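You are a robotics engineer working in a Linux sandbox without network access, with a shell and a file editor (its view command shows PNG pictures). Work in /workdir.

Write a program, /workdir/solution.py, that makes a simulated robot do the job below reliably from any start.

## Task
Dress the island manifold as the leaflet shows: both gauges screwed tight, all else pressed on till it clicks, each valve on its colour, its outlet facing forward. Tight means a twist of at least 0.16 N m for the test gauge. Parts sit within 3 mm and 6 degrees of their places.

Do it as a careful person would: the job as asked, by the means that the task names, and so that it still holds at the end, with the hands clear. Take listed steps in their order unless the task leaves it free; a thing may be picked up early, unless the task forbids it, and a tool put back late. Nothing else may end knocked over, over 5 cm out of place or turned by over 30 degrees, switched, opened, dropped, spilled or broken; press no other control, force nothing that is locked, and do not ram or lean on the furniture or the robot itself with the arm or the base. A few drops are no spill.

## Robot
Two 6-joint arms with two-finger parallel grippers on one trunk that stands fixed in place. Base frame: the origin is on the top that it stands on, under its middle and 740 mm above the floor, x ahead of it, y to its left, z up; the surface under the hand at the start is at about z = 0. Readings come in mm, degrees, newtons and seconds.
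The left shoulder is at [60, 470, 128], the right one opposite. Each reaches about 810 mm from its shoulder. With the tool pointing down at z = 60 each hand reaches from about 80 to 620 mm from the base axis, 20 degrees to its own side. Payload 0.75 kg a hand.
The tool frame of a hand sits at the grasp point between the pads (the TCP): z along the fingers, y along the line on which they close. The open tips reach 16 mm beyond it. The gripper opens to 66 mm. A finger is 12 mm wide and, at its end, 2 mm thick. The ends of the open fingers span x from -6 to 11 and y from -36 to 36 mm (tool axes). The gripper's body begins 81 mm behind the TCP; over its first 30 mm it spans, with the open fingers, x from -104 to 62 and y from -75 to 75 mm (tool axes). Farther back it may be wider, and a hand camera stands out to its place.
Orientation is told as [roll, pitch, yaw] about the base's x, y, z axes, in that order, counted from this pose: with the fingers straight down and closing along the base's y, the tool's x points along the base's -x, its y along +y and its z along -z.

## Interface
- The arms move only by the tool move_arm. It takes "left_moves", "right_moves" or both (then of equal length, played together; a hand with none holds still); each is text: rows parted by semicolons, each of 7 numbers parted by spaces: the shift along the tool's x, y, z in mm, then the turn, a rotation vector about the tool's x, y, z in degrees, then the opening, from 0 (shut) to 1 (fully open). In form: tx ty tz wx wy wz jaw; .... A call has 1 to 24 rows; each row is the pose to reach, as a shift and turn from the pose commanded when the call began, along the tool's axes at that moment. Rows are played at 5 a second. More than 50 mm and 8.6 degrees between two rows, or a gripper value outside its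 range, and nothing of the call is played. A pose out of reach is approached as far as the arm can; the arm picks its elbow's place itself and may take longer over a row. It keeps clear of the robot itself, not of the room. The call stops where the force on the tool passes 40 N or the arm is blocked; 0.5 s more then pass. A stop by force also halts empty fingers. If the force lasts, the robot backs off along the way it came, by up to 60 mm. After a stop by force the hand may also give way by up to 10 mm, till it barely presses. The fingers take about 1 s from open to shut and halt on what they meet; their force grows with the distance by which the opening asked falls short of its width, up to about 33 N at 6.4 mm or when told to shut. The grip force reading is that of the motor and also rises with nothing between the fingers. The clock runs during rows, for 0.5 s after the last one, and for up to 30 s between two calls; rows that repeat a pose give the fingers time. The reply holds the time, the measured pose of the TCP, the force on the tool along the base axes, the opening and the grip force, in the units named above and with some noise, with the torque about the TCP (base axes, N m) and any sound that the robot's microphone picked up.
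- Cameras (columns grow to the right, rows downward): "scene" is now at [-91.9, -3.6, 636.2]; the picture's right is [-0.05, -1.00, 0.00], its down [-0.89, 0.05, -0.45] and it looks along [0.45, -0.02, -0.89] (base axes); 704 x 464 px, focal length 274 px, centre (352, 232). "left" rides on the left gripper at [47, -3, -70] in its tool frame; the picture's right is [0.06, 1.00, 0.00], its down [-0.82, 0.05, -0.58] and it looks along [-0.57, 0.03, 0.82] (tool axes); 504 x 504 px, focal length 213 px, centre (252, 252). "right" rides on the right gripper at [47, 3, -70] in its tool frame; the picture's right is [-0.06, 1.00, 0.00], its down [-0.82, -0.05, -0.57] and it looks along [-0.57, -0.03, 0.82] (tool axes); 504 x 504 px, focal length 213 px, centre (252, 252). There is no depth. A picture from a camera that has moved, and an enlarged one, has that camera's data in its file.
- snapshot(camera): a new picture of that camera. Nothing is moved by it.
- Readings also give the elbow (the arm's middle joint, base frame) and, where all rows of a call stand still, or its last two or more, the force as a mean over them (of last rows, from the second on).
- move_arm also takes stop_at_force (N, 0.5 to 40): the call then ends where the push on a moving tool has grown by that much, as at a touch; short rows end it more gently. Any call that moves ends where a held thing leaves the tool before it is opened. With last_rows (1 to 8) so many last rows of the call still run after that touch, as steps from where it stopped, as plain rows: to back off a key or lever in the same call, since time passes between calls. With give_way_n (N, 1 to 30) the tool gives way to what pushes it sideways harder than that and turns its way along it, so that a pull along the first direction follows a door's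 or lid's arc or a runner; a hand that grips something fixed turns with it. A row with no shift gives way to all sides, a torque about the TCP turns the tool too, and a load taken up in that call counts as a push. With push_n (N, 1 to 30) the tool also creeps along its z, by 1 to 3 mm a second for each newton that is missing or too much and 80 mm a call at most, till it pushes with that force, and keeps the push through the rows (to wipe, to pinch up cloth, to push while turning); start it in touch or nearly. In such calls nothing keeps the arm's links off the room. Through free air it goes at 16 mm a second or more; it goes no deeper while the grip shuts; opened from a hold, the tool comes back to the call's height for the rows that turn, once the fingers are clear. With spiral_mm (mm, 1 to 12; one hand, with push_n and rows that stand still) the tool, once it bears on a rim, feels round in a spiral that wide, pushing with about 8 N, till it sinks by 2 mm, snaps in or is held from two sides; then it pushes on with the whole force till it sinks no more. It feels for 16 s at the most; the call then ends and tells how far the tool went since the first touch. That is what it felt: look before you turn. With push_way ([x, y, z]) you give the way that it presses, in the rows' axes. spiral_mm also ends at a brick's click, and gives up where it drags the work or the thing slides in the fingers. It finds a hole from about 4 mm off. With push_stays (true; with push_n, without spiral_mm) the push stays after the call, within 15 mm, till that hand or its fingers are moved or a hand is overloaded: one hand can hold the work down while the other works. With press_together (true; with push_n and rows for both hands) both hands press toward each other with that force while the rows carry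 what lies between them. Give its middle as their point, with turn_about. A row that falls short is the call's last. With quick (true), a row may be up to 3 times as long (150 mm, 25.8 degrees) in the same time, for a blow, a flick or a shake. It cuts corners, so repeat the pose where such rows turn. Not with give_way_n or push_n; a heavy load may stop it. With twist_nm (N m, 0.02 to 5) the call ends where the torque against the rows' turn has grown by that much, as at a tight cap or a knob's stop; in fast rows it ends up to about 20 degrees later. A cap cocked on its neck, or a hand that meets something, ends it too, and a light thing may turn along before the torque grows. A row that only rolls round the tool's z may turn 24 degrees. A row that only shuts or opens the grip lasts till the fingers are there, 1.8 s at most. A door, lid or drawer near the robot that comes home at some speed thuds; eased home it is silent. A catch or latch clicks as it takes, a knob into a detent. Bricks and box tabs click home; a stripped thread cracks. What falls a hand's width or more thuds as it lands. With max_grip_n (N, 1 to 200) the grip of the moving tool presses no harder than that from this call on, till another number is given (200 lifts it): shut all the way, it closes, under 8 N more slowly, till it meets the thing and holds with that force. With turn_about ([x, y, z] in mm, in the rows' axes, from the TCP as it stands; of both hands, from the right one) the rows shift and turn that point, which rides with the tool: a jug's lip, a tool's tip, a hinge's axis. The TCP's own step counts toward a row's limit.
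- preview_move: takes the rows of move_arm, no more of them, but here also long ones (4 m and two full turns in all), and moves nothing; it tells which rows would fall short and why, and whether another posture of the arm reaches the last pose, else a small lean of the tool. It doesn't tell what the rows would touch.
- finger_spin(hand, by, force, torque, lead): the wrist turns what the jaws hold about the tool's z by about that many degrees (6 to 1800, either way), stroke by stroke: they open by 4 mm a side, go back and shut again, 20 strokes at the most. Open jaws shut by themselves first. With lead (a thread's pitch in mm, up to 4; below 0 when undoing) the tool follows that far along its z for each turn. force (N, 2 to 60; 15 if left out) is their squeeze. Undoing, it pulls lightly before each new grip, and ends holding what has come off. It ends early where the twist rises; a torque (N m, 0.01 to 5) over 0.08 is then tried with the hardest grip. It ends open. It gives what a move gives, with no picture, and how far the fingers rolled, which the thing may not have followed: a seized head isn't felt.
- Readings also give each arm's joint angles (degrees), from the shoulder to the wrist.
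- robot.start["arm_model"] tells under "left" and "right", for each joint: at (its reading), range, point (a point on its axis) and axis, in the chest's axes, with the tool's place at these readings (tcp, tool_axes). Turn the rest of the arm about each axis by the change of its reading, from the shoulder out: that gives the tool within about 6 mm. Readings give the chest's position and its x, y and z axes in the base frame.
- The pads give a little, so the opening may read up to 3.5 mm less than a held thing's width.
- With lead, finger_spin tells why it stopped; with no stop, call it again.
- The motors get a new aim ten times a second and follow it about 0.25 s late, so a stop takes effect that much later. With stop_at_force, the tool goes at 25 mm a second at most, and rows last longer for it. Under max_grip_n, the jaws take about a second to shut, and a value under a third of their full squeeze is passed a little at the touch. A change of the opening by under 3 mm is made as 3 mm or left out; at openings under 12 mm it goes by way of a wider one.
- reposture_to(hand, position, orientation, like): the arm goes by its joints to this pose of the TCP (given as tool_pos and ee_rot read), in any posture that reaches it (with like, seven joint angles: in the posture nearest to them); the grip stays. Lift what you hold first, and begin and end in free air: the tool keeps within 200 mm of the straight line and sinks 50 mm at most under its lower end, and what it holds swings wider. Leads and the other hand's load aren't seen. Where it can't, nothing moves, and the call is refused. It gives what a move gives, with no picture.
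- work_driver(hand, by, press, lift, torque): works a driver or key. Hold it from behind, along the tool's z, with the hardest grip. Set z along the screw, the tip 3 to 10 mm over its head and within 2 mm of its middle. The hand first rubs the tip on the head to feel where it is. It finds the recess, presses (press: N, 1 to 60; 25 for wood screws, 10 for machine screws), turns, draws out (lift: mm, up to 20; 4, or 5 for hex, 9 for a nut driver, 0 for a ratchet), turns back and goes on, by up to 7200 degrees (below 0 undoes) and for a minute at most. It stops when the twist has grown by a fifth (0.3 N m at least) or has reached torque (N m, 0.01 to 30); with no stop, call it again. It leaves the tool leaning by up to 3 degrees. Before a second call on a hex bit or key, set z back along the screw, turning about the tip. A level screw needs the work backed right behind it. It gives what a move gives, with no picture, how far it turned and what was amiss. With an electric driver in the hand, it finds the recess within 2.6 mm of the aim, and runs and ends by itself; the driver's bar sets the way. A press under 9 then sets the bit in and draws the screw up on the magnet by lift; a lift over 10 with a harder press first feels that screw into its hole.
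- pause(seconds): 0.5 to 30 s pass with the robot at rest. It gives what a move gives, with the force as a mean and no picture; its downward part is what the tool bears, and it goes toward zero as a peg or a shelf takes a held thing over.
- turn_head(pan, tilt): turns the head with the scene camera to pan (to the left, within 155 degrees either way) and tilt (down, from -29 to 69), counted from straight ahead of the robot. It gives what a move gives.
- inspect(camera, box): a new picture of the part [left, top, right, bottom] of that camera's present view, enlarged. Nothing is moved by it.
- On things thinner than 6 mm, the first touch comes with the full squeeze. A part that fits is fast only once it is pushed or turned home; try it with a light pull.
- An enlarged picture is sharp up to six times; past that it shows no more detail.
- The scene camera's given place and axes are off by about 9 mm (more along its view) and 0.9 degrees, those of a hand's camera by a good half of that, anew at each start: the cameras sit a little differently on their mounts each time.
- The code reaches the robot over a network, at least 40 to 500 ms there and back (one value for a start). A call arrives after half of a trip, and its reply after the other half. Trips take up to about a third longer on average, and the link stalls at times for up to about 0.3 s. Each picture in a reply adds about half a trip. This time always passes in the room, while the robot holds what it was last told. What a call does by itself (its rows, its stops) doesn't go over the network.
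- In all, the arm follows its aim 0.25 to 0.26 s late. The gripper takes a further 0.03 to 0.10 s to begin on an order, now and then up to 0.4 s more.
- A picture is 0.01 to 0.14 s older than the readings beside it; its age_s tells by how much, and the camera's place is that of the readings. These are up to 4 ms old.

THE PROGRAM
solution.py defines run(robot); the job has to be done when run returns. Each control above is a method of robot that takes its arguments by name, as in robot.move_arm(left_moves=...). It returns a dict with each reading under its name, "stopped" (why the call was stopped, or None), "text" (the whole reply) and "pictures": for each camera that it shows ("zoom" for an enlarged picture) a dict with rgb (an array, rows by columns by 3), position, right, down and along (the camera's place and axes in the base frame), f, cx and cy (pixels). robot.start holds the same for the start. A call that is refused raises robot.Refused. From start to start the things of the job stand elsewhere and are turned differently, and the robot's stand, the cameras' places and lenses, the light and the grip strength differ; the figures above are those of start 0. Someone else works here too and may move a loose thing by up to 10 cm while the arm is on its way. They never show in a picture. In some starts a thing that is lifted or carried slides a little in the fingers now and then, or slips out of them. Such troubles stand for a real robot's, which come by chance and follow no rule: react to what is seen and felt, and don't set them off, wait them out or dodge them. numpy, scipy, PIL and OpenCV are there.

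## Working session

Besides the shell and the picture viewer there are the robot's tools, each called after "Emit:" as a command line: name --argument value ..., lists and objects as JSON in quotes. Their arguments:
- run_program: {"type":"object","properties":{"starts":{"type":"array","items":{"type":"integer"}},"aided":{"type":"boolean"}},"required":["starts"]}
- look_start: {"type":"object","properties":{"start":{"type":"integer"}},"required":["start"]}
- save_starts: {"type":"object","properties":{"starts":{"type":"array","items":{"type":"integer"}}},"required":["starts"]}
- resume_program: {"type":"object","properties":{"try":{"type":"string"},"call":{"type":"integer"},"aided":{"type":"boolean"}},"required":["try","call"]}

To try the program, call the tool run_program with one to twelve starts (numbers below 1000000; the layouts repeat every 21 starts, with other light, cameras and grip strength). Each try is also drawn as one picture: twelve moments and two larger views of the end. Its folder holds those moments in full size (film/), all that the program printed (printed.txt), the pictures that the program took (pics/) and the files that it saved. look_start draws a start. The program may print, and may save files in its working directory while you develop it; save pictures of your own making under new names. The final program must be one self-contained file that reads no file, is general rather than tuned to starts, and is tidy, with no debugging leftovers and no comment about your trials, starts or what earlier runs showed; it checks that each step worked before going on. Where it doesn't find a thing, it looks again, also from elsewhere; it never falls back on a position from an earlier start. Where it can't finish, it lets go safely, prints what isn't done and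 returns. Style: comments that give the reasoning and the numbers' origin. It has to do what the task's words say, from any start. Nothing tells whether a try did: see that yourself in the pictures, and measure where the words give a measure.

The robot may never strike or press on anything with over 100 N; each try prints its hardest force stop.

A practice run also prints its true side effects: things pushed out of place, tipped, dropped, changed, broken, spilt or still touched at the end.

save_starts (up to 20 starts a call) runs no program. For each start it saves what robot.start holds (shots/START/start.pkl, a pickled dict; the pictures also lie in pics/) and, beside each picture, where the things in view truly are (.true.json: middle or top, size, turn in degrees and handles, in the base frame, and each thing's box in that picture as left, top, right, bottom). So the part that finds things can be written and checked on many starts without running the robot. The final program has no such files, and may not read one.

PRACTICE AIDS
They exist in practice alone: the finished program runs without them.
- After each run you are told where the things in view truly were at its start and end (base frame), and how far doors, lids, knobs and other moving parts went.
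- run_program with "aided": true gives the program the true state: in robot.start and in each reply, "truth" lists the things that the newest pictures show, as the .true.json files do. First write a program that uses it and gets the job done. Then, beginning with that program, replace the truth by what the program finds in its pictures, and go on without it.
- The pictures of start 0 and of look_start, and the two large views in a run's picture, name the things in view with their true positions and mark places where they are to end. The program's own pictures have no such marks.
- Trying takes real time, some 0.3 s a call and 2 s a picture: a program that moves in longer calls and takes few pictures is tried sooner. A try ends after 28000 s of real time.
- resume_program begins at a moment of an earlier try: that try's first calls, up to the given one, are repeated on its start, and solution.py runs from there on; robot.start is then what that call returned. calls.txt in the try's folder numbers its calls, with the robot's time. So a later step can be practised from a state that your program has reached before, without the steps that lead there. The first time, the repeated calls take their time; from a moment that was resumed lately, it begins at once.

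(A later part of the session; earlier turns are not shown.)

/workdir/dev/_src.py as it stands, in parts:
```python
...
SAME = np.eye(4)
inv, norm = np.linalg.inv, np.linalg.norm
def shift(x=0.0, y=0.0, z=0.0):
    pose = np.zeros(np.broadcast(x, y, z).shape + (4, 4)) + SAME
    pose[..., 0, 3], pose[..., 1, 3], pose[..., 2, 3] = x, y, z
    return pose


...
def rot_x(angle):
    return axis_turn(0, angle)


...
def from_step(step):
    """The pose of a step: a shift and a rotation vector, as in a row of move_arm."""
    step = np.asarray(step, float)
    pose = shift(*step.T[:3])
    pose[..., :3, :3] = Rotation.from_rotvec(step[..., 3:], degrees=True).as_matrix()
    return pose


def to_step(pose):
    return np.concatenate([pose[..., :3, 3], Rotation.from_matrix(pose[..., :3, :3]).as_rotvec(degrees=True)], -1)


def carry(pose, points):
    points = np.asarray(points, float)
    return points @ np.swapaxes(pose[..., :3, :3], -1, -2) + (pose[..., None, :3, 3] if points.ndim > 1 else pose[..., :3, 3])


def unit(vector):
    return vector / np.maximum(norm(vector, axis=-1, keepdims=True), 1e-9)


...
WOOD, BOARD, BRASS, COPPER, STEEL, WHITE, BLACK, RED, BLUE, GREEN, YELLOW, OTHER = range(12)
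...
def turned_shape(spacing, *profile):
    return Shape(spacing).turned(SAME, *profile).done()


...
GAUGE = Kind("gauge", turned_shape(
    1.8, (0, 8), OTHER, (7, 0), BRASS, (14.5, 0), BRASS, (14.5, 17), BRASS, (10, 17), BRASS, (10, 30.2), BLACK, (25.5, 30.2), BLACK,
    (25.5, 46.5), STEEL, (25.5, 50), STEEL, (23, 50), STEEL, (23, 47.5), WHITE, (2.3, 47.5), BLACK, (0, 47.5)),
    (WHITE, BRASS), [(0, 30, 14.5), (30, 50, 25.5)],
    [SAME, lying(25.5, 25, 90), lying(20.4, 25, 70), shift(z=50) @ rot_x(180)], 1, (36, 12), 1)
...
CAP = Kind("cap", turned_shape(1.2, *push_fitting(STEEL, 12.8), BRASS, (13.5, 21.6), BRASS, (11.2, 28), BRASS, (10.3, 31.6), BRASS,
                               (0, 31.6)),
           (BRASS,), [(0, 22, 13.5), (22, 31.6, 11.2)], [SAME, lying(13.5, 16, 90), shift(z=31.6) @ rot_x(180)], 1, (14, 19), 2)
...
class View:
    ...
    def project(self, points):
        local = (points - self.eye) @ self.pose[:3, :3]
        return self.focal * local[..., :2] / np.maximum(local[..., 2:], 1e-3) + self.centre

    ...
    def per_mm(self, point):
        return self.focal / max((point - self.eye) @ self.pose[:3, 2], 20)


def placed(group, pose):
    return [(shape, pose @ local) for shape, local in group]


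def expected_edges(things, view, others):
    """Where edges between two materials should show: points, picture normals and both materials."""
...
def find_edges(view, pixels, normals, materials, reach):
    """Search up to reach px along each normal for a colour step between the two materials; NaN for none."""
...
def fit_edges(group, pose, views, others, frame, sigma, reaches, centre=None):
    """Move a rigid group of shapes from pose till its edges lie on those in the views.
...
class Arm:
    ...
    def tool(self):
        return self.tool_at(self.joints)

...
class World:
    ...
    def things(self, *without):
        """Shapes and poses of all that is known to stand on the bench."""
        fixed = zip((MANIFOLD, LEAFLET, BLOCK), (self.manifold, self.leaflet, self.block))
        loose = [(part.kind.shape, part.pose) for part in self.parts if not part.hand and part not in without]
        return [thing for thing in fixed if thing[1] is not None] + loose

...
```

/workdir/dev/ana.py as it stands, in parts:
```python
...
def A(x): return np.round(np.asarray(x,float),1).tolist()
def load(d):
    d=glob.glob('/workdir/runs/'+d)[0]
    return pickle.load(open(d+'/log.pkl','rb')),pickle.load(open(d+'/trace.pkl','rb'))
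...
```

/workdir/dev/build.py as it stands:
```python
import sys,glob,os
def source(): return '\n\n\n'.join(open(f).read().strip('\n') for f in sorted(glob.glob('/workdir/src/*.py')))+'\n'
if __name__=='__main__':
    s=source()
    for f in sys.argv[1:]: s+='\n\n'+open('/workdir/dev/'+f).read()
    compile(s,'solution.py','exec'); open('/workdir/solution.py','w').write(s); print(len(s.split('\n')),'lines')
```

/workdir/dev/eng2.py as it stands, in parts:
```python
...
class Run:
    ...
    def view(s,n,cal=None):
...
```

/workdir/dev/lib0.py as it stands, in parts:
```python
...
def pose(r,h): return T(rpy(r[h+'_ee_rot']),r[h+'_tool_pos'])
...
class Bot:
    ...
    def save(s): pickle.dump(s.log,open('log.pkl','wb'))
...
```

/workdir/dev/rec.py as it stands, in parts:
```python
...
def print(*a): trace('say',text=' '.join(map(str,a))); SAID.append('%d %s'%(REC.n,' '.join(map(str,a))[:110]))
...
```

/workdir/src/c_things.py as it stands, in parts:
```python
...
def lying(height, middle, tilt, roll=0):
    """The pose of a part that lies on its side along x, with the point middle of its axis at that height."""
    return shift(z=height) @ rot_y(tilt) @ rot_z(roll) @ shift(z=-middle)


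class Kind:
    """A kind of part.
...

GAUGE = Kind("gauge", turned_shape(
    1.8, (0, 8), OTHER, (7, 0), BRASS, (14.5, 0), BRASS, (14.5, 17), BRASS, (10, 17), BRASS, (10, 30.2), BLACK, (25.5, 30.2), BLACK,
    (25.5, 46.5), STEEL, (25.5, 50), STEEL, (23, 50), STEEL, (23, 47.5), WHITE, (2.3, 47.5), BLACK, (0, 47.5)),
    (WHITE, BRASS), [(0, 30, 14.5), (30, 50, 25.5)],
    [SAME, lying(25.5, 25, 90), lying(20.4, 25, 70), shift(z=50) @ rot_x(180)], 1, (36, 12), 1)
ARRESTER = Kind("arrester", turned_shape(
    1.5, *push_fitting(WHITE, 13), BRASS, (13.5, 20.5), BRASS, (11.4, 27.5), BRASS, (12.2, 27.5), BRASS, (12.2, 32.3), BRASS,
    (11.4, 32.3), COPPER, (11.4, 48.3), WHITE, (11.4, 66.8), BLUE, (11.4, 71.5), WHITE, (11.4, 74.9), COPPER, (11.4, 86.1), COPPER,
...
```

```bash
cd /workdir/dev; export OMP_NUM_THREADS=1 OPENBLAS_NUM_THREADS=1; python3 ana.py 026_start5 | head -20; python3 - <<'E'
import ana
for r in ('026_start5','026_start6','026_start3','026_start16'):
    L,T=ana.load(r)
    print(r)
    for t in T:
        if t['tag'] in('entered','seated') and t['n']<330: print(t['n'],t['tag'],t.get('kind'),ana.A(t['miss']))
E
```

```text
46   82 take gauge [186, 49, 25] ('left', 8) | calls 9 pics 3 sim 42 cpu 1
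55  124 fit_part gauge [186, 50, 25]  | calls 54 pics 14 sim 98 cpu 11
109  221 take gauge [239, -450, 25] ('right', 61) | calls 9 pics 3 sim 17 cpu 3
118  238 set_down gauge [240, -450, 25]  | calls 7 pics 1 sim 18 cpu 1
125  256 take gauge [89, -100, 25] ('left', 14) | calls 13 pics 3 sim 21 cpu 1
138  278 fit_part gauge [86, -99, 25]  | calls 77 pics 36 sim 122 cpu 24
215 SAY front gauge: the gauge doesn't go onto its seat | calls 2 pics 0
217  403 fit_part gauge [86, -99, 25]  | calls 46 pics 10 sim 85 cpu 8
263  487 take red pipe [406, 288, 61] ('left', 7) | calls 10 pics 3 sim 16 cpu 1
273  504 fit_part red pipe [406, 288, 61]  | calls 30 pics 8 sim 48 cpu 5
303  552 take blue pipe [395, 233, 61] ('left', 9) | calls 11 pics 3 sim 19 cpu 0
314  571 fit_part blue pipe [396, 234, 61]  | calls 29 pics 8 sim 46 cpu 6
343  616 take cap [157, -41, 16] ('right', 12) | calls 10 pics 3 sim 21 cpu 1
353  637 fit_part cap [158, -41, 16]  | calls 31 pics 10 sim 48 cpu 9
384  686 take arrester [519, 351, 12] ('left', 49) | calls 11 pics 3 sim 21 cpu 1
395  707 hand_over arrester [521, 352, 12] ('right', 42) | calls 27 pics 5 sim 61 cpu 2
422  768 fit_part arrester [521, 352, 12]  | calls 29 pics 8 sim 48 cpu 5
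451  816 take arrester [91, -336, 12] ('right', 60) | calls 10 pics 2 sim 19 cpu 0
461 SAY front arrester: the right arm was stopped: stopped in row 5 (right hand): the held thing left the tool; the commanded pose is now the measured one | calls 2 pics 1
463  837 take arrester [52, -336, 12] ('right', 53) | calls 10 pics 3 sim 14 cpu 1
026_start5
72 entered None [-0.9, -1.1, -0.5, -0.3, 0.2, -0.0]
82 entered None [1.9, -0.4, -8.7, 0.8, 0.1, 0.1]
109 seated gauge [-1.9, -0.1, -1.6, -0.3, 2.5, 0.0]
153 entered None [-0.2, -2.2, -5.7, -0.3, -0.3, 0.1]
166 entered None [-0.5, -2.2, -3.2, -0.5, 0.2, -0.1]
177 entered None [0.1, -2.4, -8.1, -0.4, -0.3, -0.1]
189 entered None [0.3, -2.1, -7.3, -0.5, -0.1, -0.0]
200 entered None [0.4, -2.3, -5.2, -0.4, 0.3, 0.0]
214 entered None [-0.5, -2.1, -3.2, -0.4, -0.0, 0.1]
236 entered None [-0.3, -1.9, -4.2, -0.2, 0.1, 0.2]
263 seated gauge [-1.0, -0.0, -1.2, -0.4, 1.9, 0.0]
292 entered None [-0.1, -0.4, -4.1, -0.2, -0.3, -0.0]
303 seated red pipe [-0.5, 0.1, -1.7, 0.1, -0.2, -0.0]
026_start6
116 entered None [1.5, -0.6, -6.0, -0.1, -0.8, 0.1]
147 seated gauge [-0.3, -0.2, -1.7, -0.2, 0.1, -0.0]
192 entered None [1.4, -0.6, -8.4, 0.1, 0.2, 0.0]
219 seated gauge [0.3, 0.0, -1.1, -0.2, -0.2, -0.0]
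243 entered None [-0.4, -0.3, -4.0, 0.2, -0.2, -0.1]
257 seated red pipe [-0.3, -0.1, -1.6, -0.0, -0.3, -0.0]
280 entered None [0.6, 0.0, -4.8, 0.2, -0.1, -0.0]
292 seated blue pipe [0.0, 0.2, -1.6, 0.1, -0.0, -0.0]
325 entered None [1.0, 0.9, -5.4, -0.5, 0.5, -0.0]
026_start3
90 entered None [-0.4, 0.3, -6.3, -0.3, -0.6, 0.3]
121 seated gauge [-1.7, -0.2, -1.7, -0.6, 2.1, -0.0]
170 entered None [-0.5, 2.0, -5.1, 0.6, 0.2, 0.2]
185 entered None [-0.5, 1.8, -5.4, 0.4, -0.0, 0.0]
212 seated gauge [-0.1, 0.3, -1.3, 0.2, 0.4, -0.0]
237 entered None [-0.3, 0.2, -6.8, 0.3, 0.1, -0.3]
249 seated red pipe [-0.0, 0.3, -1.2, 0.1, -0.1, 0.0]
276 entered None [0.0, -0.2, -6.0, 0.0, -0.1, -0.2]
285 seated blue pipe [-0.4, -0.0, -1.9, 0.1, 0.1, 0.0]
312 entered None [1.9, 1.2, -7.5, 0.7, -1.2, 0.1]
326 entered None [-0.3, -0.8, -1.4, 0.6, -0.2, -0.0]
026_start16
90 entered None [1.6, 1.3, -6.1, -0.1, 0.5, 0.1]
101 entered None [1.2, 1.2, -6.1, -0.4, 0.4, 0.1]
132 seated gauge [-2.0, -0.2, -1.8, -0.3, 2.4, 0.0]
187 entered None [0.1, -0.2, -6.6, -0.2, -0.2, -0.2]
217 seated gauge [-1.6, -0.3, -1.8, -0.4, 2.2, 0.0]
247 entered None [-0.4, 0.1, -6.9, 0.0, 0.3, -0.2]
259 seated red pipe [0.2, 0.3, -1.7, 0.2, -0.4, -0.0]
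283 entered None [-0.3, -0.2, -4.2, -0.3, 0.2, -0.3]
293 seated blue pipe [0.1, 0.1, -1.8, 0.1, -0.2, 0.0]
317 entered None [1.2, 0.2, -6.1, -0.3, -0.4, -0.4]
327 seated cap [-0.7, 0.5, -0.5, -0.0, 2.1, 0.0]
```

```bash
cd /workdir/dev; export OMP_NUM_THREADS=1 OPENBLAS_NUM_THREADS=1; cat > t27.py <<'E'
from eng2 import *
R=Run('026_start5')
ims=[]
def crop(v,p,half_mm,size=520):
    c=v.project(p); h=half_mm*v.per_mm(p)
    k=size/(2*h); M=np.array([[k,0,-k*(c[0]-h)],[0,k,-k*(c[1]-h)]])
    return cv2.warpAffine(v.rgb,M,(size,size),flags=cv2.INTER_CUBIC)
for t in R.views:
    if 46<t['n']<112: print(t['n'],t['camera'])
for n in [int(a) for a in sys.argv[1:]]:
    v=R.view(n); w=v.w
    g=[p for p in w.parts if p.kind is GAUGE and (p.hand or p.seat)] or [p for p in w.parts if p.kind is GAUGE]
    p=g[0]; pose=p.hand.tool@p.grip if p.hand else p.pose
    ims.append(crop(v,carry(pose,(0,0,25)),45))
while len(ims)%3: ims.append(0*ims[0])
Image.fromarray(np.concatenate([np.concatenate(ims[i:i+3],1) for i in range(0,len(ims),3)])).save('/workdir/pics/a.png')
E
python3 t27.py 2>&1 | head -30
```

```text
48 left
52 left
55 left
58 left
59 scene
63 left
64 scene
71 left
72 scene
74 left
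75 scene
77 left
78 scene
81 left
82 scene
108 left
109 scene
111 right
Traceback (most recent call last):
  File "/workdir/dev/t27.py", line 16, in <module>
    Image.fromarray(np.concatenate([np.concatenate(ims[i:i+3],1) for i in range(0,len(ims),3)])).save('/workdir/pics/a.png')
                    ~~~~~~~~~~~~~~^^^^^^^^^^^^^^^^^^^^^^^^^^^^^^^^^^^^^^^^^^^^^^^^^^^^^^^^^^^^^
ValueError: need at least one array to concatenate
```

```bash
cd /workdir/dev; export OMP_NUM_THREADS=1 OPENBLAS_NUM_THREADS=1; python3 t27.py 48 55 81 82 108 109 >/dev/null
```

```text
(no output)
```

View /workdir/pics/a.png

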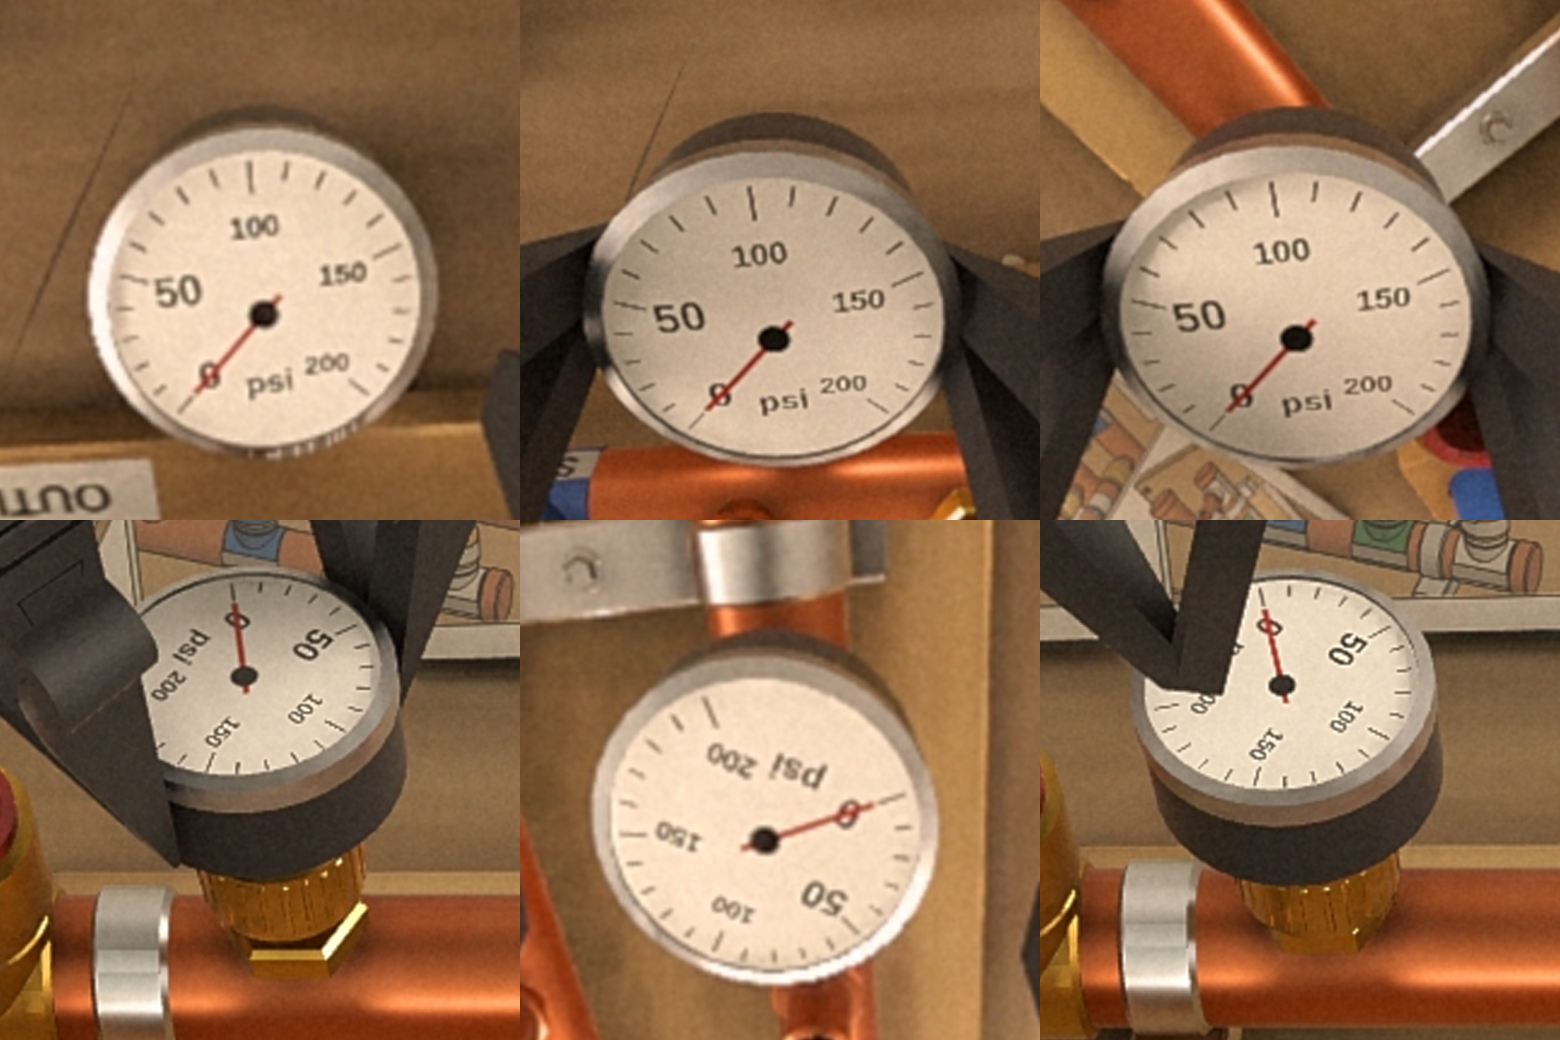

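```bash
cd /workdir/dev; export OMP_NUM_THREADS=1 OPENBLAS_NUM_THREADS=1; cat > t28.py <<'E'
# refit a turned profile from 'sight' pairs (hand+head registered on the manifold)
from eng2 import *
def sightings(runs,kind):
    S=[]
    for r in runs:
        R=Run(r)
        for i,t in enumerate(R.T):
            if t['tag']=='sight' and t['far'][0]>0.35:
                nx=[u for u in R.T[i+1:i+3] if u['tag'] in('held','seated')]
                if not nx or nx[0]['kind']!=kind.name: continue
                u=nx[0]; hand,head=R.view(t['n']-1),R.view(t['n'])
                head.pose=t['pose']@inv(t['far_pose'])@head.pose
                w=head.w; lift=t['pose']@inv(w.manifold)
                if u['tag']=='held':
                    part=[p for p in w.parts if p.hand][0]; pose=u['tool']@u['grip']; others=w.things(part); fixed=False
                else:
                    part=[p for p in w.parts if p.seat and p.kind is kind]
                    if not part: continue
                    part=min(part,key=lambda p:norm(p.place-hand.tool[:3,3])); pose=t['pose']@part.seat.pose; others=placed(w.things(part),lift); fixed=True
                S.append(dict(views=[hand,head],pose=pose,others=others,fixed=fixed,run=r,n=t['n']))
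    return S
def refit(S,prof,spacing,ties=(),rounds=4,hold=()):
    V=np.array(prof[0::2],float); M=prof[1::2]; nv=len(V); V0=V.copy()
    for it in range(rounds):
        p=[None]*(2*nv-1); p[0::2]=[tuple(v) for v in V]; p[1::2]=M
        shape=turned_shape(spacing,*p)
        N=2*nv+6*len(S); H=np.zeros((N,N)); g=np.zeros(N); tot=hit=0; cnt=np.zeros(nv)
        for k,s in enumerate(S):
            for view in s['views']:
                P,n,m=expected_edges([(shape,s['pose'])],view,s['others'])
                if len(P)<5: continue
                u=view.project(P); sc=view.focal/np.median(norm(P-view.eye,axis=1))
                o=find_edges(view,u,n,m,int(max(2,np.ceil((2.5 if it<2 else 1.2)*sc)))); ok=np.isfinite(o); noise=np.hypot(.5,.12*sc)
                tot+=len(P); hit+=np.sum(np.abs(o)<2.5*noise)
                P,n,o=P[ok],n[ok],o[ok]
                seen=(P-view.eye)@view.pose[:3,:3]
                sl=np.c_[n,-np.sum(n*seen[:,:2],1)/seen[:,2]]*view.focal/seen[:,2:]
                sl=sl@view.pose[:3,:3].T@s['pose'][:3,:3]; L=carry(inv(s['pose']),P)
                rz=np.c_[np.hypot(L[:,0],L[:,1]),L[:,2]]; out=unit(np.c_[L[:,:2],0*L[:,0]])
                a,b=V[:-1],V[1:]; sh=np.clip(np.sum((rz[:,None]-a)*(b-a),2)/np.sum((b-a)**2,1),0,1)
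                seg=norm(rz[:,None]-a-sh[...,None]*(b-a),axis=2).argmin(1); sh=sh[np.arange(len(P)),seg]
                J=np.zeros((len(P),N)); r=np.arange(len(P))
                for idx,wt in((seg,1-sh),(seg+1,sh)):
                    J[r,2*idx]+=wt*np.sum(sl*out,1); J[r,2*idx+1]+=wt*sl[:,2]; np.add.at(cnt,idx,wt)
                J[:,2*nv+6*k:2*nv+6*k+6]=np.c_[sl,np.radians(np.cross(L,sl))]
                wt=1/(1+(o/((3 if it<2 else 1.5)*noise))**2)**2/(4*noise**2)
                H+=J.T@(J*wt[:,None]); g+=J.T@(wt*o)
            sig=np.array((.01,.01,.01,.01,.01,.01) if s['fixed'] else (5,5,5,5,5,.01)); i=2*nv+6*k+np.arange(6); H[i,i]+=1/sig**2
        i=np.arange(2*nv); H[i,i]+=1/1.0**2; g[i]+=(V0-V).ravel()
        for j in range(nv):
            if V0[j,0]==0: H[2*j,2*j]+=1e6
        for (j,c) in hold: H[2*j+c,2*j+c]+=1e6
        for (j,k,c) in ties:
            a,b=2*j+c,2*k+c; H[a,a]+=1e4; H[b,b]+=1e4; H[a,b]-=1e4; H[b,a]-=1e4
        d=np.linalg.solve(H,g); V+=d[:2*nv].reshape(-1,2)
        for k,s in enumerate(S): s['pose']=s['pose']@from_step(d[2*nv+6*k:2*nv+6*k+6])
        print('share %.2f'%(hit/tot),tot)
    for v,v0,c in zip(V,V0,cnt): print(np.round(v,2),v0,int(c))
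    return shape
def sheet2(S,shape,idx,half=45,size=520):
    ims=[]
    for i in idx:
        s=S[i]
        for v in s['views']:
            c=v.project(carry(s['pose'],shape.middle)); h=half*v.per_mm(s['pose'][:3,3]); k=size/(2*h)
            im=cv2.warpAffine(v.rgb,np.array([[k,0,-k*(c[0]-h)],[0,k,-k*(c[1]-h)]]),(size,size),flags=cv2.INTER_CUBIC)
            P,n,m=expected_edges([(shape,s['pose'])],v,s['others']); u=v.project(P); o=find_edges(v,u,n,m,3)
            for a,b in zip(u,o): cv2.circle(im,tuple(((a-c+h)*k*16).astype(int).tolist()),22,(0,255,0) if abs(b)<1.3 else ((255,0,255) if np.isfinite(b) else (0,255,255)),-1,cv2.LINE_AA,4)
            ims.append(im)
    while len(ims)%3: ims.append(0*ims[0])
    Image.fromarray(np.concatenate([np.concatenate(ims[i:i+3],1) for i in range(0,len(ims),3)])).save('/workdir/pics/a.png')
if __name__=='__main__':
    S=sightings(['026_start5','026_start6','026_start3','026_start16'],GAUGE)
    S=[s for i,s in enumerate(S) if s['fixed'] or i%3==0]
    print(len(S),[i for i,s in enumerate(S) if s['fixed']])
    prof=((0,8),OTHER,(7,0),BRASS,(14.5,0),BRASS,(14.5,17),BRASS,(10,17),BRASS,(10,29),BLACK,(25.2,29),BLACK,(25.2,43.5),STEEL,(25.5,43.5),STEEL,(25.5,47.3),STEEL,(22.5,49),WHITE,(2.3,49),BLACK,(2.3,50),BLACK,(0,50))
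    shape=refit(S,prof,1.8,ties=[(2,3,0),(6,7,0),(7,8,1),(8,9,0),(5,6,1),(10,11,1),(11,12,0),(12,13,1),(1,2,1)],rounds=5)
    f=[i for i,s in enumerate(S) if s['fixed']]
    sheet2(S,shape,[f[0],1,4])
E
time python3 t28.py
```

```text
25 [2, 10, 12, 14, 16, 19, 22, 24]
share 0.47 9212
share 0.69 9287
share 0.72 9068
share 0.72 9055
share 0.72 9060
[0. 8.] [0. 8.] 0
[7.  0.8] [7. 0.] 0
[14.55  0.8 ] [14.5  0. ] 329
[14.55 17.  ] [14.5 17. ] 4
[10. 17.] [10. 17.] 0
[10.   27.41] [10. 29.] 0
[24.89 27.41] [25.2 29. ] 1472
[24.9  43.32] [25.2 43.5] 38
[25.48 43.32] [25.5 43.5] 1474
[25.51 48.75] [25.5 47.3] 1410
[22.76 48.88] [22.5 49. ] 1411
[ 2.15 48.85] [ 2.3 49. ] 321
[ 2.15 48.51] [ 2.3 50. ] 311
[ 0.   48.51] [ 0. 50.] 0
real	0m25.999s
user	0m19.758s
sys	0m6.208s
```

View /workdir/pics/a.png

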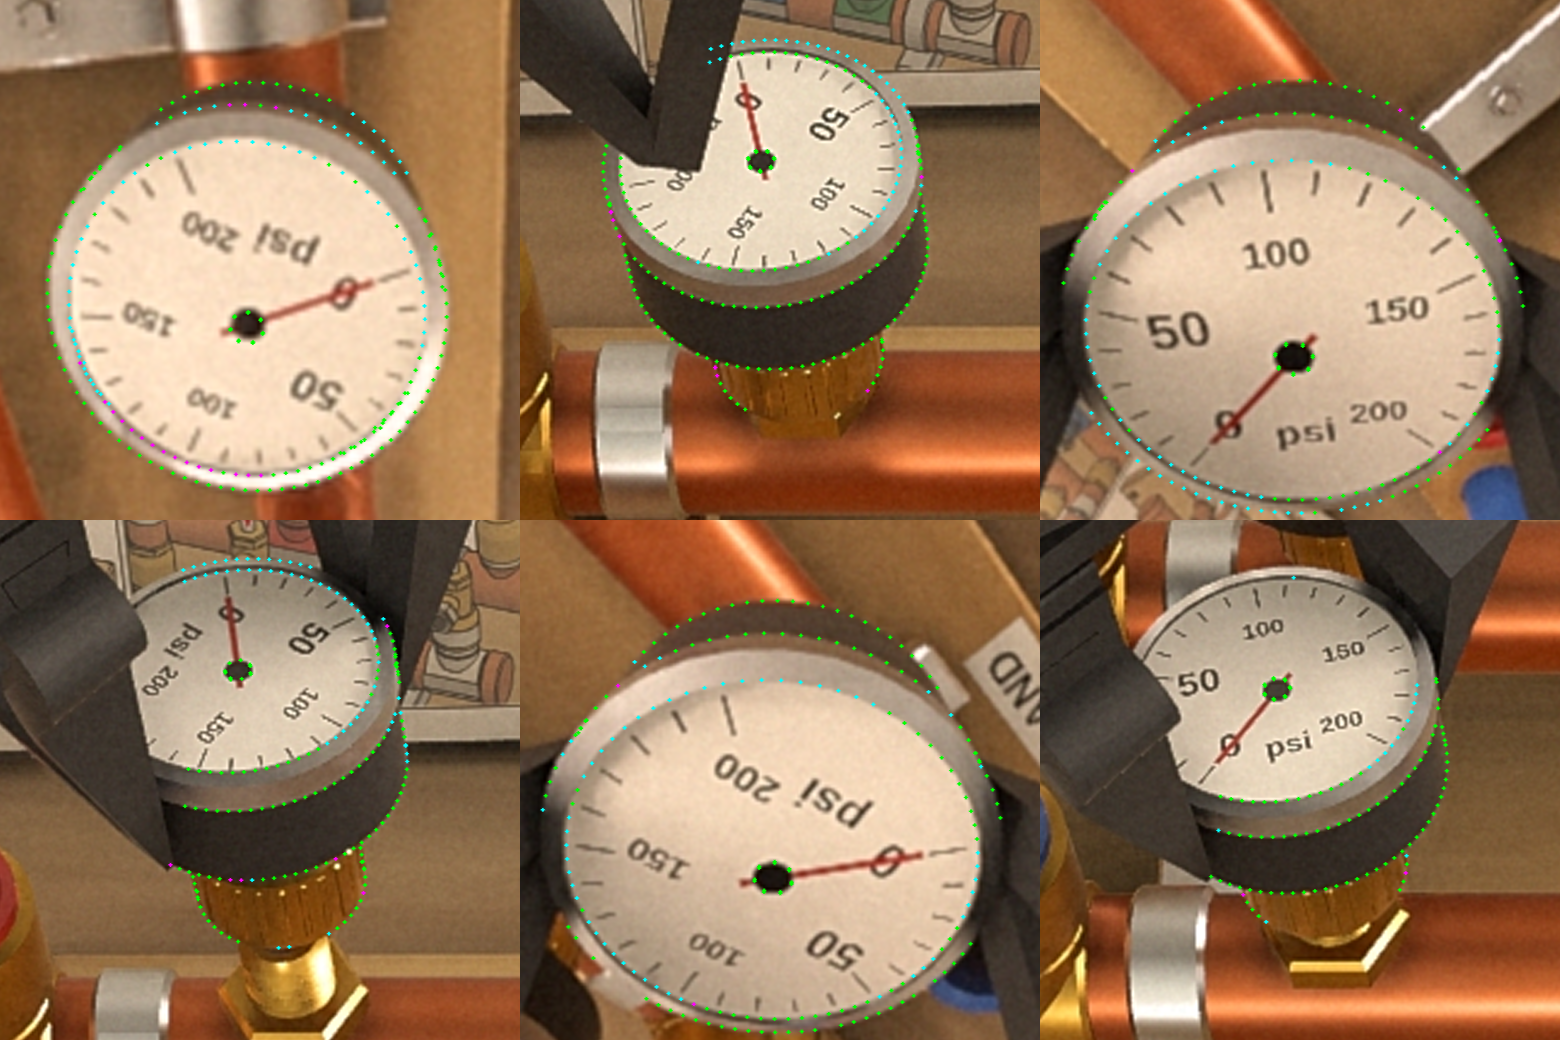

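```bash
cd /workdir/dev; export OMP_NUM_THREADS=1 OPENBLAS_NUM_THREADS=1; cat > t29.py <<'E'
from t28 import *
S=sightings(['026_start5','026_start6','026_start3','026_start16'],GAUGE)
F=[s for s in S if s['fixed']]
def test(shape):
    for s in F:
        f=fit_edges([(shape,SAME)],s['pose'],s['views'],s['others'],s['pose'],(3,3,4,3,3,8),(4,2,1.2,1))
        print(s['run'],s['n'],'%.2f'%f.share,f.count,np.round(to_step(inv(s['pose'])@f.pose),1))
test(GAUGE.shape)
for top in (47.0,):
    new=turned_shape(1.8,(0,8),OTHER,(7,0.8),BRASS,(14.5,0.8),BRASS,(14.5,17),BRASS,(10,17),BRASS,(10,27.4),BLACK,(24.9,27.4),BLACK,(24.9,43.3),STEEL,(25.5,43.3),STEEL,(25.5,top),STEEL,(23.2,49.4),STEEL,(22.8,48.8),WHITE,(2.2,48.8),BLACK,(0,48.8))
    print(top); test(new)
f=[i for i,s in enumerate(S) if s['fixed']]
E
time python3 t29.py
```

```text
026_start5 109 0.55 259 [-2.4 -0.2 -1.5 -0.4  3.1 -0.2]
026_start5 263 0.56 256 [-1.5  0.  -1.2 -0.3  2.5  1.6]
026_start6 147 0.60 256 [-1.  -0.1 -1.8 -0.   1.   0.1]
026_start6 219 0.58 265 [ 0.4 -0.  -1.1 -0.2 -0.3 -0.8]
026_start3 121 0.57 248 [-2.1 -0.4 -1.7 -0.7  2.5 -0.6]
026_start3 212 0.61 268 [-1.1  0.3 -1.4 -0.1  1.8 -2.7]
026_start16 132 0.54 262 [-2.3 -0.2 -1.9 -0.3  2.7 -0.1]
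026_start16 217 0.47 206 [-1.9 -0.5 -1.9 -0.6  2.5  0.2]
47.0
026_start5 109 0.70 313 [ 0.4  0.1  0.2  0.1 -0.4  1.9]
026_start5 263 0.68 302 [ 0.5  0.   0.7 -0.2 -0.1 -0.3]
026_start6 147 0.70 302 [ 0.1 -0.1  0.4 -0.1 -0.2 -3.6]
026_start6 219 0.62 269 [-0.4 -0.1  1.4 -0.5  1.  -1.8]
026_start3 121 0.67 301 [ 0.3  0.1  0.3  0.1 -0.4  3. ]
026_start3 212 0.67 292 [ 0.2  0.   0.2 -0.  -0.1  0.8]
026_start16 132 0.70 336 [ 0.3  0.1  0.1  0.  -0.5 -1.9]
026_start16 217 0.61 270 [ 0.5  0.   0.3 -0.  -0.4  0.9]
real	0m18.366s
user	0m12.973s
sys	0m5.373s
```

```bash
cd /workdir/dev; export OMP_NUM_THREADS=1 OPENBLAS_NUM_THREADS=1; python3 - <<'E'
import re
p='/workdir/src/c_things.py'; s=open(p).read()
a=s.index('GAUGE = Kind('); b=s.index('ARRESTER = Kind(')
s=s[:a]+'''GAUGE = Kind("gauge", turned_shape(
    1.8, (0, 8), OTHER, (7, 0.8), BRASS, (14.5, 0.8), BRASS, (14.5, 17), BRASS, (10, 17), BRASS, (10, 27.4), BLACK, (24.9, 27.4),
    BLACK, (24.9, 43.3), STEEL, (25.5, 43.3), STEEL, (25.5, 47), STEEL, (23.2, 49.4), STEEL, (22.8, 48.8), WHITE, (2.2, 48.8),
    BLACK, (0, 48.8)),
    (WHITE, BRASS), [(0, 27, 14.5), (27, 50, 25.5)],
    [SAME, lying(25.5, 25, 90), lying(20.4, 25, 70), shift(z=50) @ rot_x(180)], 1, (36, 12), 1)
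'''+s[b:]
open(p,'w').write(s)
E
python3 - <<'E'
import ana,numpy as np,collections
D=collections.defaultdict(list);E=collections.defaultdict(list)
for r in ('026_start5','026_start6','026_start3','026_start16'):
    L,T=ana.load(r); k=None
    for t in T:
        if t['tag']=='do': k=t['kind']
        if t['tag']=='seated': D[t['kind'].split()[-1]].append([*t['miss'],t['share'],t['count']])
        if t['tag']=='entered': E[k.split()[-1]].append(t['miss'])
np.set_printoptions(suppress=True,precision=2,linewidth=190)
for k,v in D.items(): v=np.array(v); print('seated',k,len(v),v.mean(0),v.std(0))
for k,v in E.items(): v=np.array(v); print('entered',k,len(v),v.mean(0),v.std(0)); print(np.round(v[:,2],1), np.round(np.hypot(v[:,0],v[:,1]),1))
E
```

```text
seated gauge 8 [ -1.03  -0.08  -1.55  -0.27   1.42   0.     0.56 251.38] [ 0.83  0.19  0.25  0.2   1.05  0.    0.03 14.82]
seated pipe 8 [ -0.1    0.15  -1.56   0.1   -0.12  -0.     0.85 143.12] [0.24 0.14 0.3  0.07 0.17 0.   0.04 8.02]
seated cap 4 [ -0.6    0.43  -0.68  -0.04   1.53   0.     0.88 154.5 ] [0.06 0.05 0.15 0.2  0.47 0.   0.09 8.41]
seated arrester 8 [ -0.53  -0.01  -0.84  -0.07   0.67  -0.     0.87 318.62] [ 0.45  0.05  0.61  0.07  0.08  0.    0.04 43.11]
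seated valve 40 [ -0.31   0.22  -0.39   0.19   0.68   0.62   0.75 215.32] [ 0.52  0.23  1.02  0.69  0.68  3.9   0.06 52.51]
seated handwheel 20 [  0.01   0.01  -0.79  -0.57   0.63   0.     0.93 193.2 ] [ 0.49  0.57  0.55  0.63  0.79  0.    0.07 57.03]
entered gauge 17 [ 0.27 -0.67 -5.65 -0.13 -0.01  0.06] [0.86 1.49 2.   0.38 0.33 0.12]
[-0.5 -8.7 -5.7 -3.2 -8.1 -7.3 -5.2 -3.2 -4.2 -6.  -8.4 -6.3 -5.1 -5.4 -6.1 -6.1 -6.6] [1.4 2.  2.2 2.2 2.4 2.1 2.3 2.2 2.  1.6 1.5 0.5 2.  1.9 2.  1.7 0.2]
entered pipe 8 [-0.07 -0.17 -5.49  0.01 -0.03 -0.12] [0.34 0.24 1.27 0.23 0.18 0.12]
[-4.1 -7.1 -4.  -4.8 -6.8 -6.  -6.9 -4.2] [0.4 0.6 0.5 0.6 0.4 0.2 0.4 0.4]
entered cap 9 [ 0.2   0.3  -4.14  0.15 -0.85 -0.07] [1.5  0.84 2.37 0.45 1.14 0.15]
[-5.3 -5.4 -7.5 -1.4 -4.4 -1.4 -0.2 -5.6 -6.1] [0.7 1.4 2.2 0.9 2.5 1.3 3.2 0.2 1.2]
entered arrester 8 [-0.08 -0.03 -6.41  0.03 -0.3  -0.01] [0.38 0.32 2.24 0.74 0.37 0.26]
[-9.9 -8.2 -7.2 -7.2 -2.7 -7.5 -4.  -4.7] [0.3 0.2 0.9 0.5 0.6 0.3 0.3 0.4]
entered valve 21 [ 0.48  0.   -5.55  0.08 -0.12  0.24] [0.59 0.46 1.18 0.51 0.79 0.58]
[-5.8 -6.1 -6.2 -5.6 -6.4 -5.3 -1.9 -5.5 -6.7 -5.5 -3.7 -6.2 -4.7 -7.4 -6.5 -4.3 -6.6 -5.6 -4.7 -6.  -5.8] [1.2 0.4 0.4 1.  0.1 1.3 1.4 1.1 0.6 0.4 0.6 0.4 0.2 0.5 0.8 1.4 0.7 0.8 1.4 1.2 0.8]
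entered handwheel 22 [-0.11 -0.   -5.31  0.09  0.11 -0.04] [0.62 0.58 1.28 0.45 0.41 0.19]
[-5.7 -5.  -5.9 -6.1 -4.9 -2.2 -6.6 -5.6 -7.9 -6.8 -4.8 -6.3 -5.2 -2.1 -4.6 -5.7 -5.  -6.4 -5.3 -4.2 -5.2 -5.3] [0.3 1.6 0.8 0.8 1.  2.  0.7 0.6 0.5 0.6 0.8 1.1 0.5 1.  0.2 0.2 0.6 1.1 0.6 0.1 0.6 0.3]
```

```bash
cd /workdir/dev; export OMP_NUM_THREADS=1 OPENBLAS_NUM_THREADS=1; cat > t30.py <<'E'
from t28 import *
S=sightings(['026_start5','026_start6','026_start3','026_start16'],CAP)
print(len(S),[i for i,s in enumerate(S) if s['fixed']])
f=[i for i,s in enumerate(S) if s['fixed']]
sheet2(S,CAP.shape,[f[0],1,f[1]+2],half=28)
E
time python3 t30.py; python3 ana.py 026_start3 285 350 | grep -v settle | cut -c1-230
```

```text
33 [4, 9, 28, 32]
285 sight near=[0.74, 330.0] far=[0.77, 521.0] pose=[322.2, 8.0, 0.2] far_pose=[321.5, 8.3, 0.4] doubt=[0.2, 0.1, 0.4, 0.1, 0.1, 0.1]
285 seated kind=blue pipe share=0.84 count=149 miss=[-0.4, -0.0, -1.9, 0.1, 0.1, 0.0] doubt=[0.7, 0.3, 0.2, 0.2, 0.4, 3.2] votes=1.5
285 do what=take kind=cap place=[289.0, -375.5, 15.8]
287 other kind=blue handwheel ev=0.97 shows=734.46 place=[402.2, -307.7, 9.5]
287 locate kind=cap ev=0.82 shows=641.89 share=0.95 count=74 pose=[288.5, -375.8, 0.0] before=[289.0, -375.5, 0.0]
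290 reached miss=[1.0, 0.5, 0.0, -0.2, 0.2, -0.2] force=[1.0, 1.2, 5.5]
291 other kind=blue handwheel ev=0.94 shows=734.46 place=[402.2, -307.7, 9.5]
291 locate kind=cap ev=0.74 shows=824.04 share=0.9 count=88 pose=[288.7, -375.8, 0.0] before=[288.5, -375.8, 0.0]
294 held kind=cap share=0.85 count=63 grip=[-0.0, -0.4, 20.8] before=[1.6, -0.0, 20.9] doubt=[0.3, 0.1, 0.5, 0.5, 1.4, 4.0] tool=[290.2, -375.6, 67.5]
294 do what=fit_part kind=cap place=[288.7, -375.8, 15.8]
298 sight near=[0.72, 352.0] far=[0.79, 624.0] pose=[321.9, 8.3, -0.4] far_pose=[322.0, 8.4, -0.3] doubt=[0.1, 0.1, 0.3, 0.1, 0.1, 0.0]
298 held kind=cap share=0.53 count=83 grip=[0.3, -0.8, 22.0] before=[-0.0, -0.4, 20.8] doubt=[0.2, 0.2, 0.3, 0.5, 1.1, 4.0] tool=[363.1, -146.9, 133.9]
298 hover miss=[-0.3, 0.8, 19.5, -1.7, 3.6, 0.3]
305 sight near=[0.68, 293.0] far=[0.81, 620.0] pose=[321.5, 8.3, 0.1] far_pose=[322.1, 8.4, -0.4] doubt=[0.1, 0.1, 0.4, 0.1, 0.1, 0.1]
305 held kind=cap share=0.71 count=103 grip=[-1.2, -0.0, 22.1] before=[0.3, -0.8, 22.0] doubt=[0.3, 0.2, 0.3, 0.6, 1.0, 3.9] tool=[361.0, -146.6, 114.3]
305 hover miss=[0.7, 1.0, -0.4, 2.4, -2.6, -0.0]
312 sight near=[0.67, 272.0] far=[0.8, 604.0] pose=[321.6, 8.7, 0.3] far_pose=[322.1, 8.4, -0.3] doubt=[0.1, 0.1, 0.3, 0.1, 0.1, 0.0]
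312 held kind=cap share=0.72 count=106 grip=[-1.6, 0.2, 22.1] before=[-1.2, -0.0, 22.1] doubt=[0.3, 0.3, 0.3, 0.6, 0.9, 3.9] tool=[362.7, -147.6, 101.9]
312 entered miss=[1.9, 1.2, -7.5, 0.7, -1.2, 0.1] force=[0.7, -1.4, 2.4] push=4
315 sight near=[0.67, 278.0] far=[0.81, 616.0] pose=[321.3, 8.6, 0.6] far_pose=[322.1, 8.4, -0.4] doubt=[0.1, 0.1, 0.4, 0.1, 0.1, 0.1]
315 held kind=cap share=0.66 count=98 grip=[-2.2, 0.3, 22.0] before=[-1.6, 0.2, 22.1] doubt=[0.3, 0.3, 0.3, 0.7, 0.9, 3.9] tool=[363.3, -147.3, 112.5]
315 hover miss=[2.5, 2.3, -2.1, 0.9, -2.7, 0.0]
318 sight near=[0.69, 313.0] far=[0.81, 619.0] pose=[321.7, 8.4, 0.1] far_pose=[322.1, 8.4, -0.4] doubt=[0.1, 0.0, 0.3, 0.1, 0.1, 0.0]
318 held kind=cap share=0.68 count=99 grip=[-2.0, 0.3, 22.7] before=[-2.2, 0.3, 22.0] doubt=[0.3, 0.3, 0.4, 0.7, 1.2, 3.9] tool=[360.6, -146.8, 113.8]
318 hover miss=[-0.5, -0.5, -1.5, -0.9, 2.4, 0.1]
326 sight near=[0.64, 291.0] far=[0.8, 608.0] pose=[321.5, 8.5, 0.3] far_pose=[322.2, 8.5, -0.4] doubt=[0.1, 0.0, 0.3, 0.1, 0.1, 0.0]
326 held kind=cap share=0.79 count=112 grip=[-1.6, 0.3, 22.2] before=[-2.0, 0.3, 22.7] doubt=[0.3, 0.3, 0.3, 0.6, 1.0, 3.8] tool=[359.8, -146.9, 108.2]
326 entered miss=[-0.3, -0.8, -1.4, 0.6, -0.2, -0.0] force=[-1.1, -3.1, 13.6] push=4
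329 sight near=[0.65, 300.0] far=[0.8, 613.0] pose=[321.4, 8.3, -0.0] far_pose=[322.0, 8.4, -0.3] doubt=[0.1, 0.1, 0.4, 0.1, 0.1, 0.1]
329 held kind=cap share=0.7 count=100 grip=[-2.6, 0.8, 22.4] before=[-1.6, 0.3, 22.2] doubt=[0.3, 0.3, 0.3, 0.7, 0.9, 3.8] tool=[359.7, -146.9, 119.3]
329 hover miss=[0.1, -1.1, 4.2, 1.7, -2.5, 0.2]
335 sight near=[0.69, 313.0] far=[0.8, 615.0] pose=[321.7, 8.5, -0.5] far_pose=[322.1, 8.4, -0.4] doubt=[0.1, 0.1, 0.3, 0.1, 0.1, 0.0]
335 held kind=cap share=0.74 count=108 grip=[-2.2, 0.5, 22.5] before=[-2.6, 0.8, 22.4] doubt=[0.3, 0.3, 0.3, 0.6, 1.0, 3.8] tool=[361.4, -145.9, 115.5]
335 hover miss=[-0.9, -0.3, 0.3, -0.7, 1.3, 0.1]
342 sight near=[0.66, 272.0] far=[0.81, 613.0] pose=[321.6, 8.6, 0.4] far_pose=[322.2, 8.4, -0.4] doubt=[0.1, 0.1, 0.4, 0.1, 0.1, 0.1]
342 held kind=cap share=0.69 count=101 grip=[-2.4, 0.6, 22.6] before=[-2.2, 0.5, 22.5] doubt=[0.3, 0.3, 0.3, 0.6, 1.0, 3.8] tool=[362.8, -147.0, 105.9]
342 entered miss=[1.7, 1.9, -4.4, 0.8, -0.3, -0.2] force=[-0.2, -2.6, 6.1] push=4
345 sight near=[0.68, 287.0] far=[0.81, 623.0] pose=[321.4, 8.5, 0.6] far_pose=[322.1, 8.4, -0.3] doubt=[0.1, 0.1, 0.4, 0.1, 0.1, 0.1]
345 held kind=cap share=0.7 count=101 grip=[-1.2, -0.1, 21.8] before=[-2.4, 0.6, 22.6] doubt=[0.2, 0.3, 0.3, 0.5, 1.0, 3.8] tool=[363.5, -146.9, 117.1]
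345 hover miss=[1.6, 2.7, 2.6, -1.1, -0.4, -0.6]
real	0m10.205s
user	0m7.273s
sys	0m2.913s
```

View /workdir/pics/a.png

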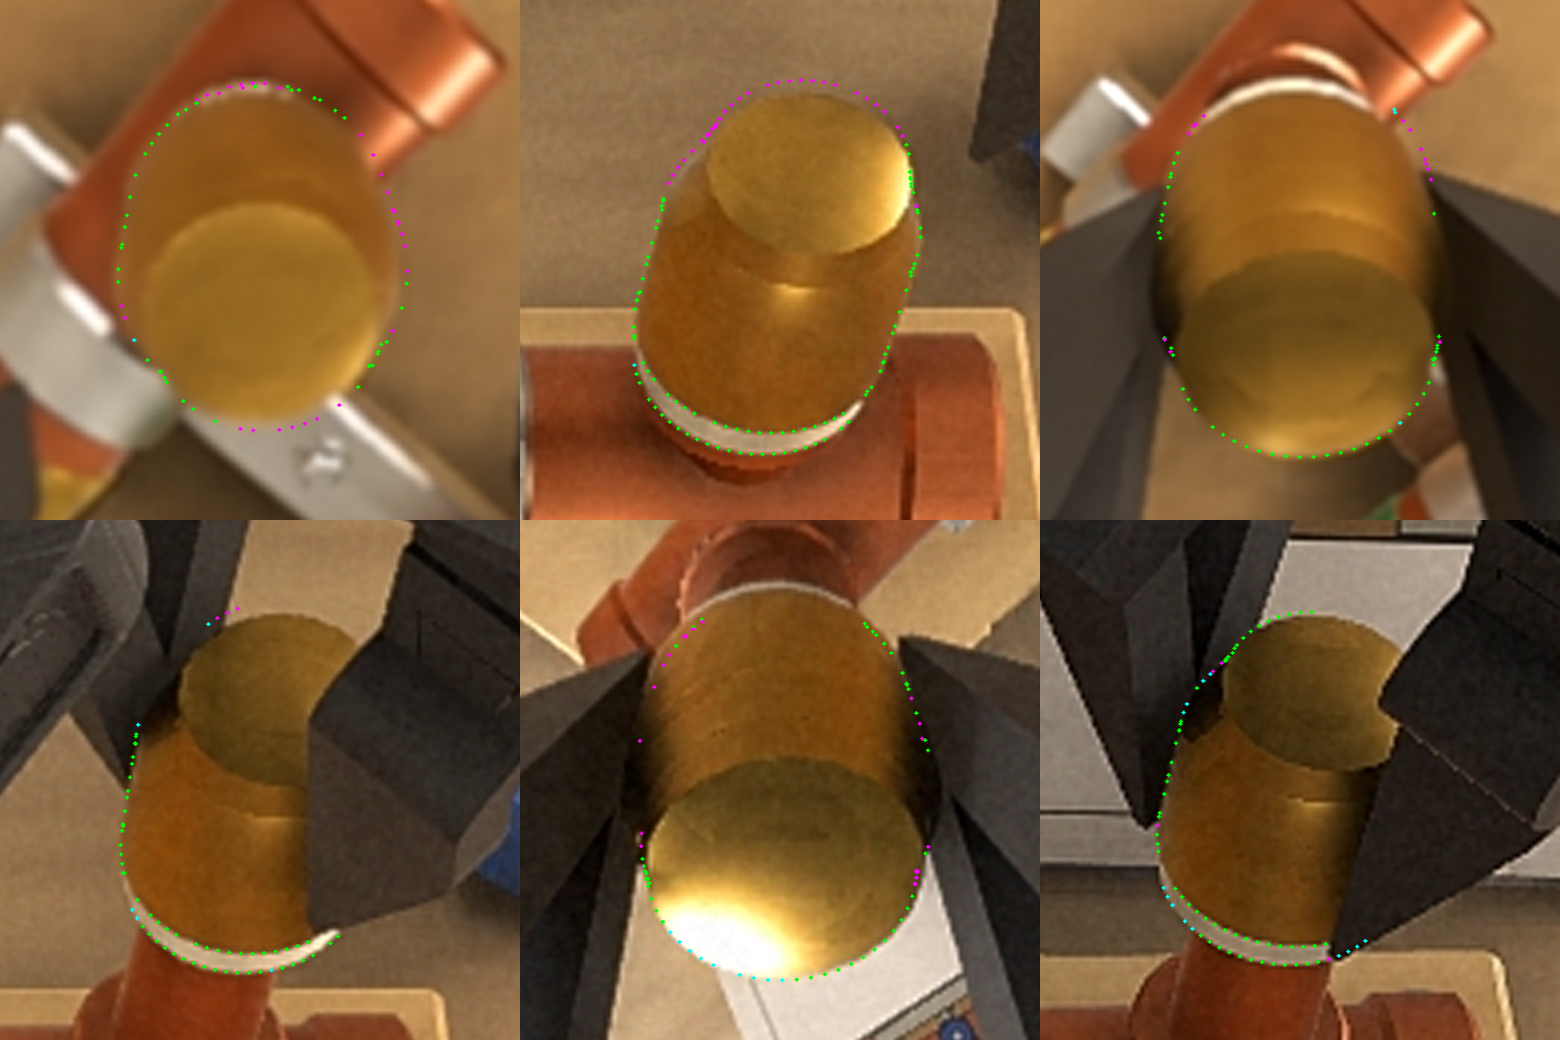

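```bash
cd /workdir/dev; export OMP_NUM_THREADS=1 OPENBLAS_NUM_THREADS=1; cat > t30.py <<'E'
from t28 import *
S=sightings(['026_start5','026_start6','026_start3','026_start16'],CAP)
f=[i for i,s in enumerate(S) if s['fixed']]
S=[s for i,s in enumerate(S) if s['fixed'] or i<12 or i%3==0]
f=[i for i,s in enumerate(S) if s['fixed']]
F=[dict(S[i]) for i in f]
prof=((0,12),WHITE,(8.2,1),WHITE,(13,0),WHITE,(13,3.8),BRASS,(13.2,3.8),BRASS,(13.3,20.5),BRASS,(11.2,27),BRASS,(10.3,30.4),BRASS,(0,30.4))
shape=refit(S,prof,1.2,ties=[(2,3,0),(3,4,1),(7,8,1)],rounds=6)
sheet2(S,shape,[f[0],1,f[1]+2],half=28)
for sh in (CAP.shape,shape):
  for s in F:
        g=fit_edges([(sh,SAME)],s['pose'],s['views'],s['others'],s['pose'],(3,3,4,3,3,8),(4,2,1.2,1))
        print(s['run'],s['n'],'%.2f'%g.share,g.count,np.round(to_step(inv(s['pose'])@g.pose),1))
E
time python3 t30.py
```

```text
share 0.65 3878
share 0.75 3874
share 0.79 4128
share 0.79 4070
share 0.79 4232
share 0.79 4205
[ 0. 12.] [ 0. 12.] 0
[8.2 1. ] [8.2 1. ] 0
[13.13  0.64] [13.  0.] 567
[13.15  4.03] [13.   3.8] 739
[13.17  4.03] [13.2  3.8] 870
[13.46 19.39] [13.3 20.5] 444
[10.9  28.44] [11.2 27. ] 385
[10.6  29.58] [10.3 30.4] 758
[-0.   29.58] [ 0.  30.4] 0
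026_start5 384 0.78 139 [-1.1  0.6 -1.1  0.2  2.2 -2.1]
026_start6 336 0.92 143 [-1.2  0.6 -1.1  0.3  3.1  2.9]
026_start3 394 0.95 146 [-1.2  0.6 -1.2  0.6  2.8 -2.7]
026_start16 327 0.94 144 [-1.3  0.7 -0.9  0.5  3.5  1.9]
026_start5 384 0.86 187 [-0.6  0.3 -0.5 -0.3  1.2  1.3]
026_start6 336 0.95 202 [-0.2  0.1 -0.2 -1.   0.7 -1.3]
026_start3 394 0.98 213 [ 0.   0.1 -0.4 -0.4 -0.4 -1.6]
026_start16 327 0.92 195 [-0.3  0.5 -0.1 -0.1  1.   3. ]
real	0m19.831s
user	0m13.409s
sys	0m6.418s
```

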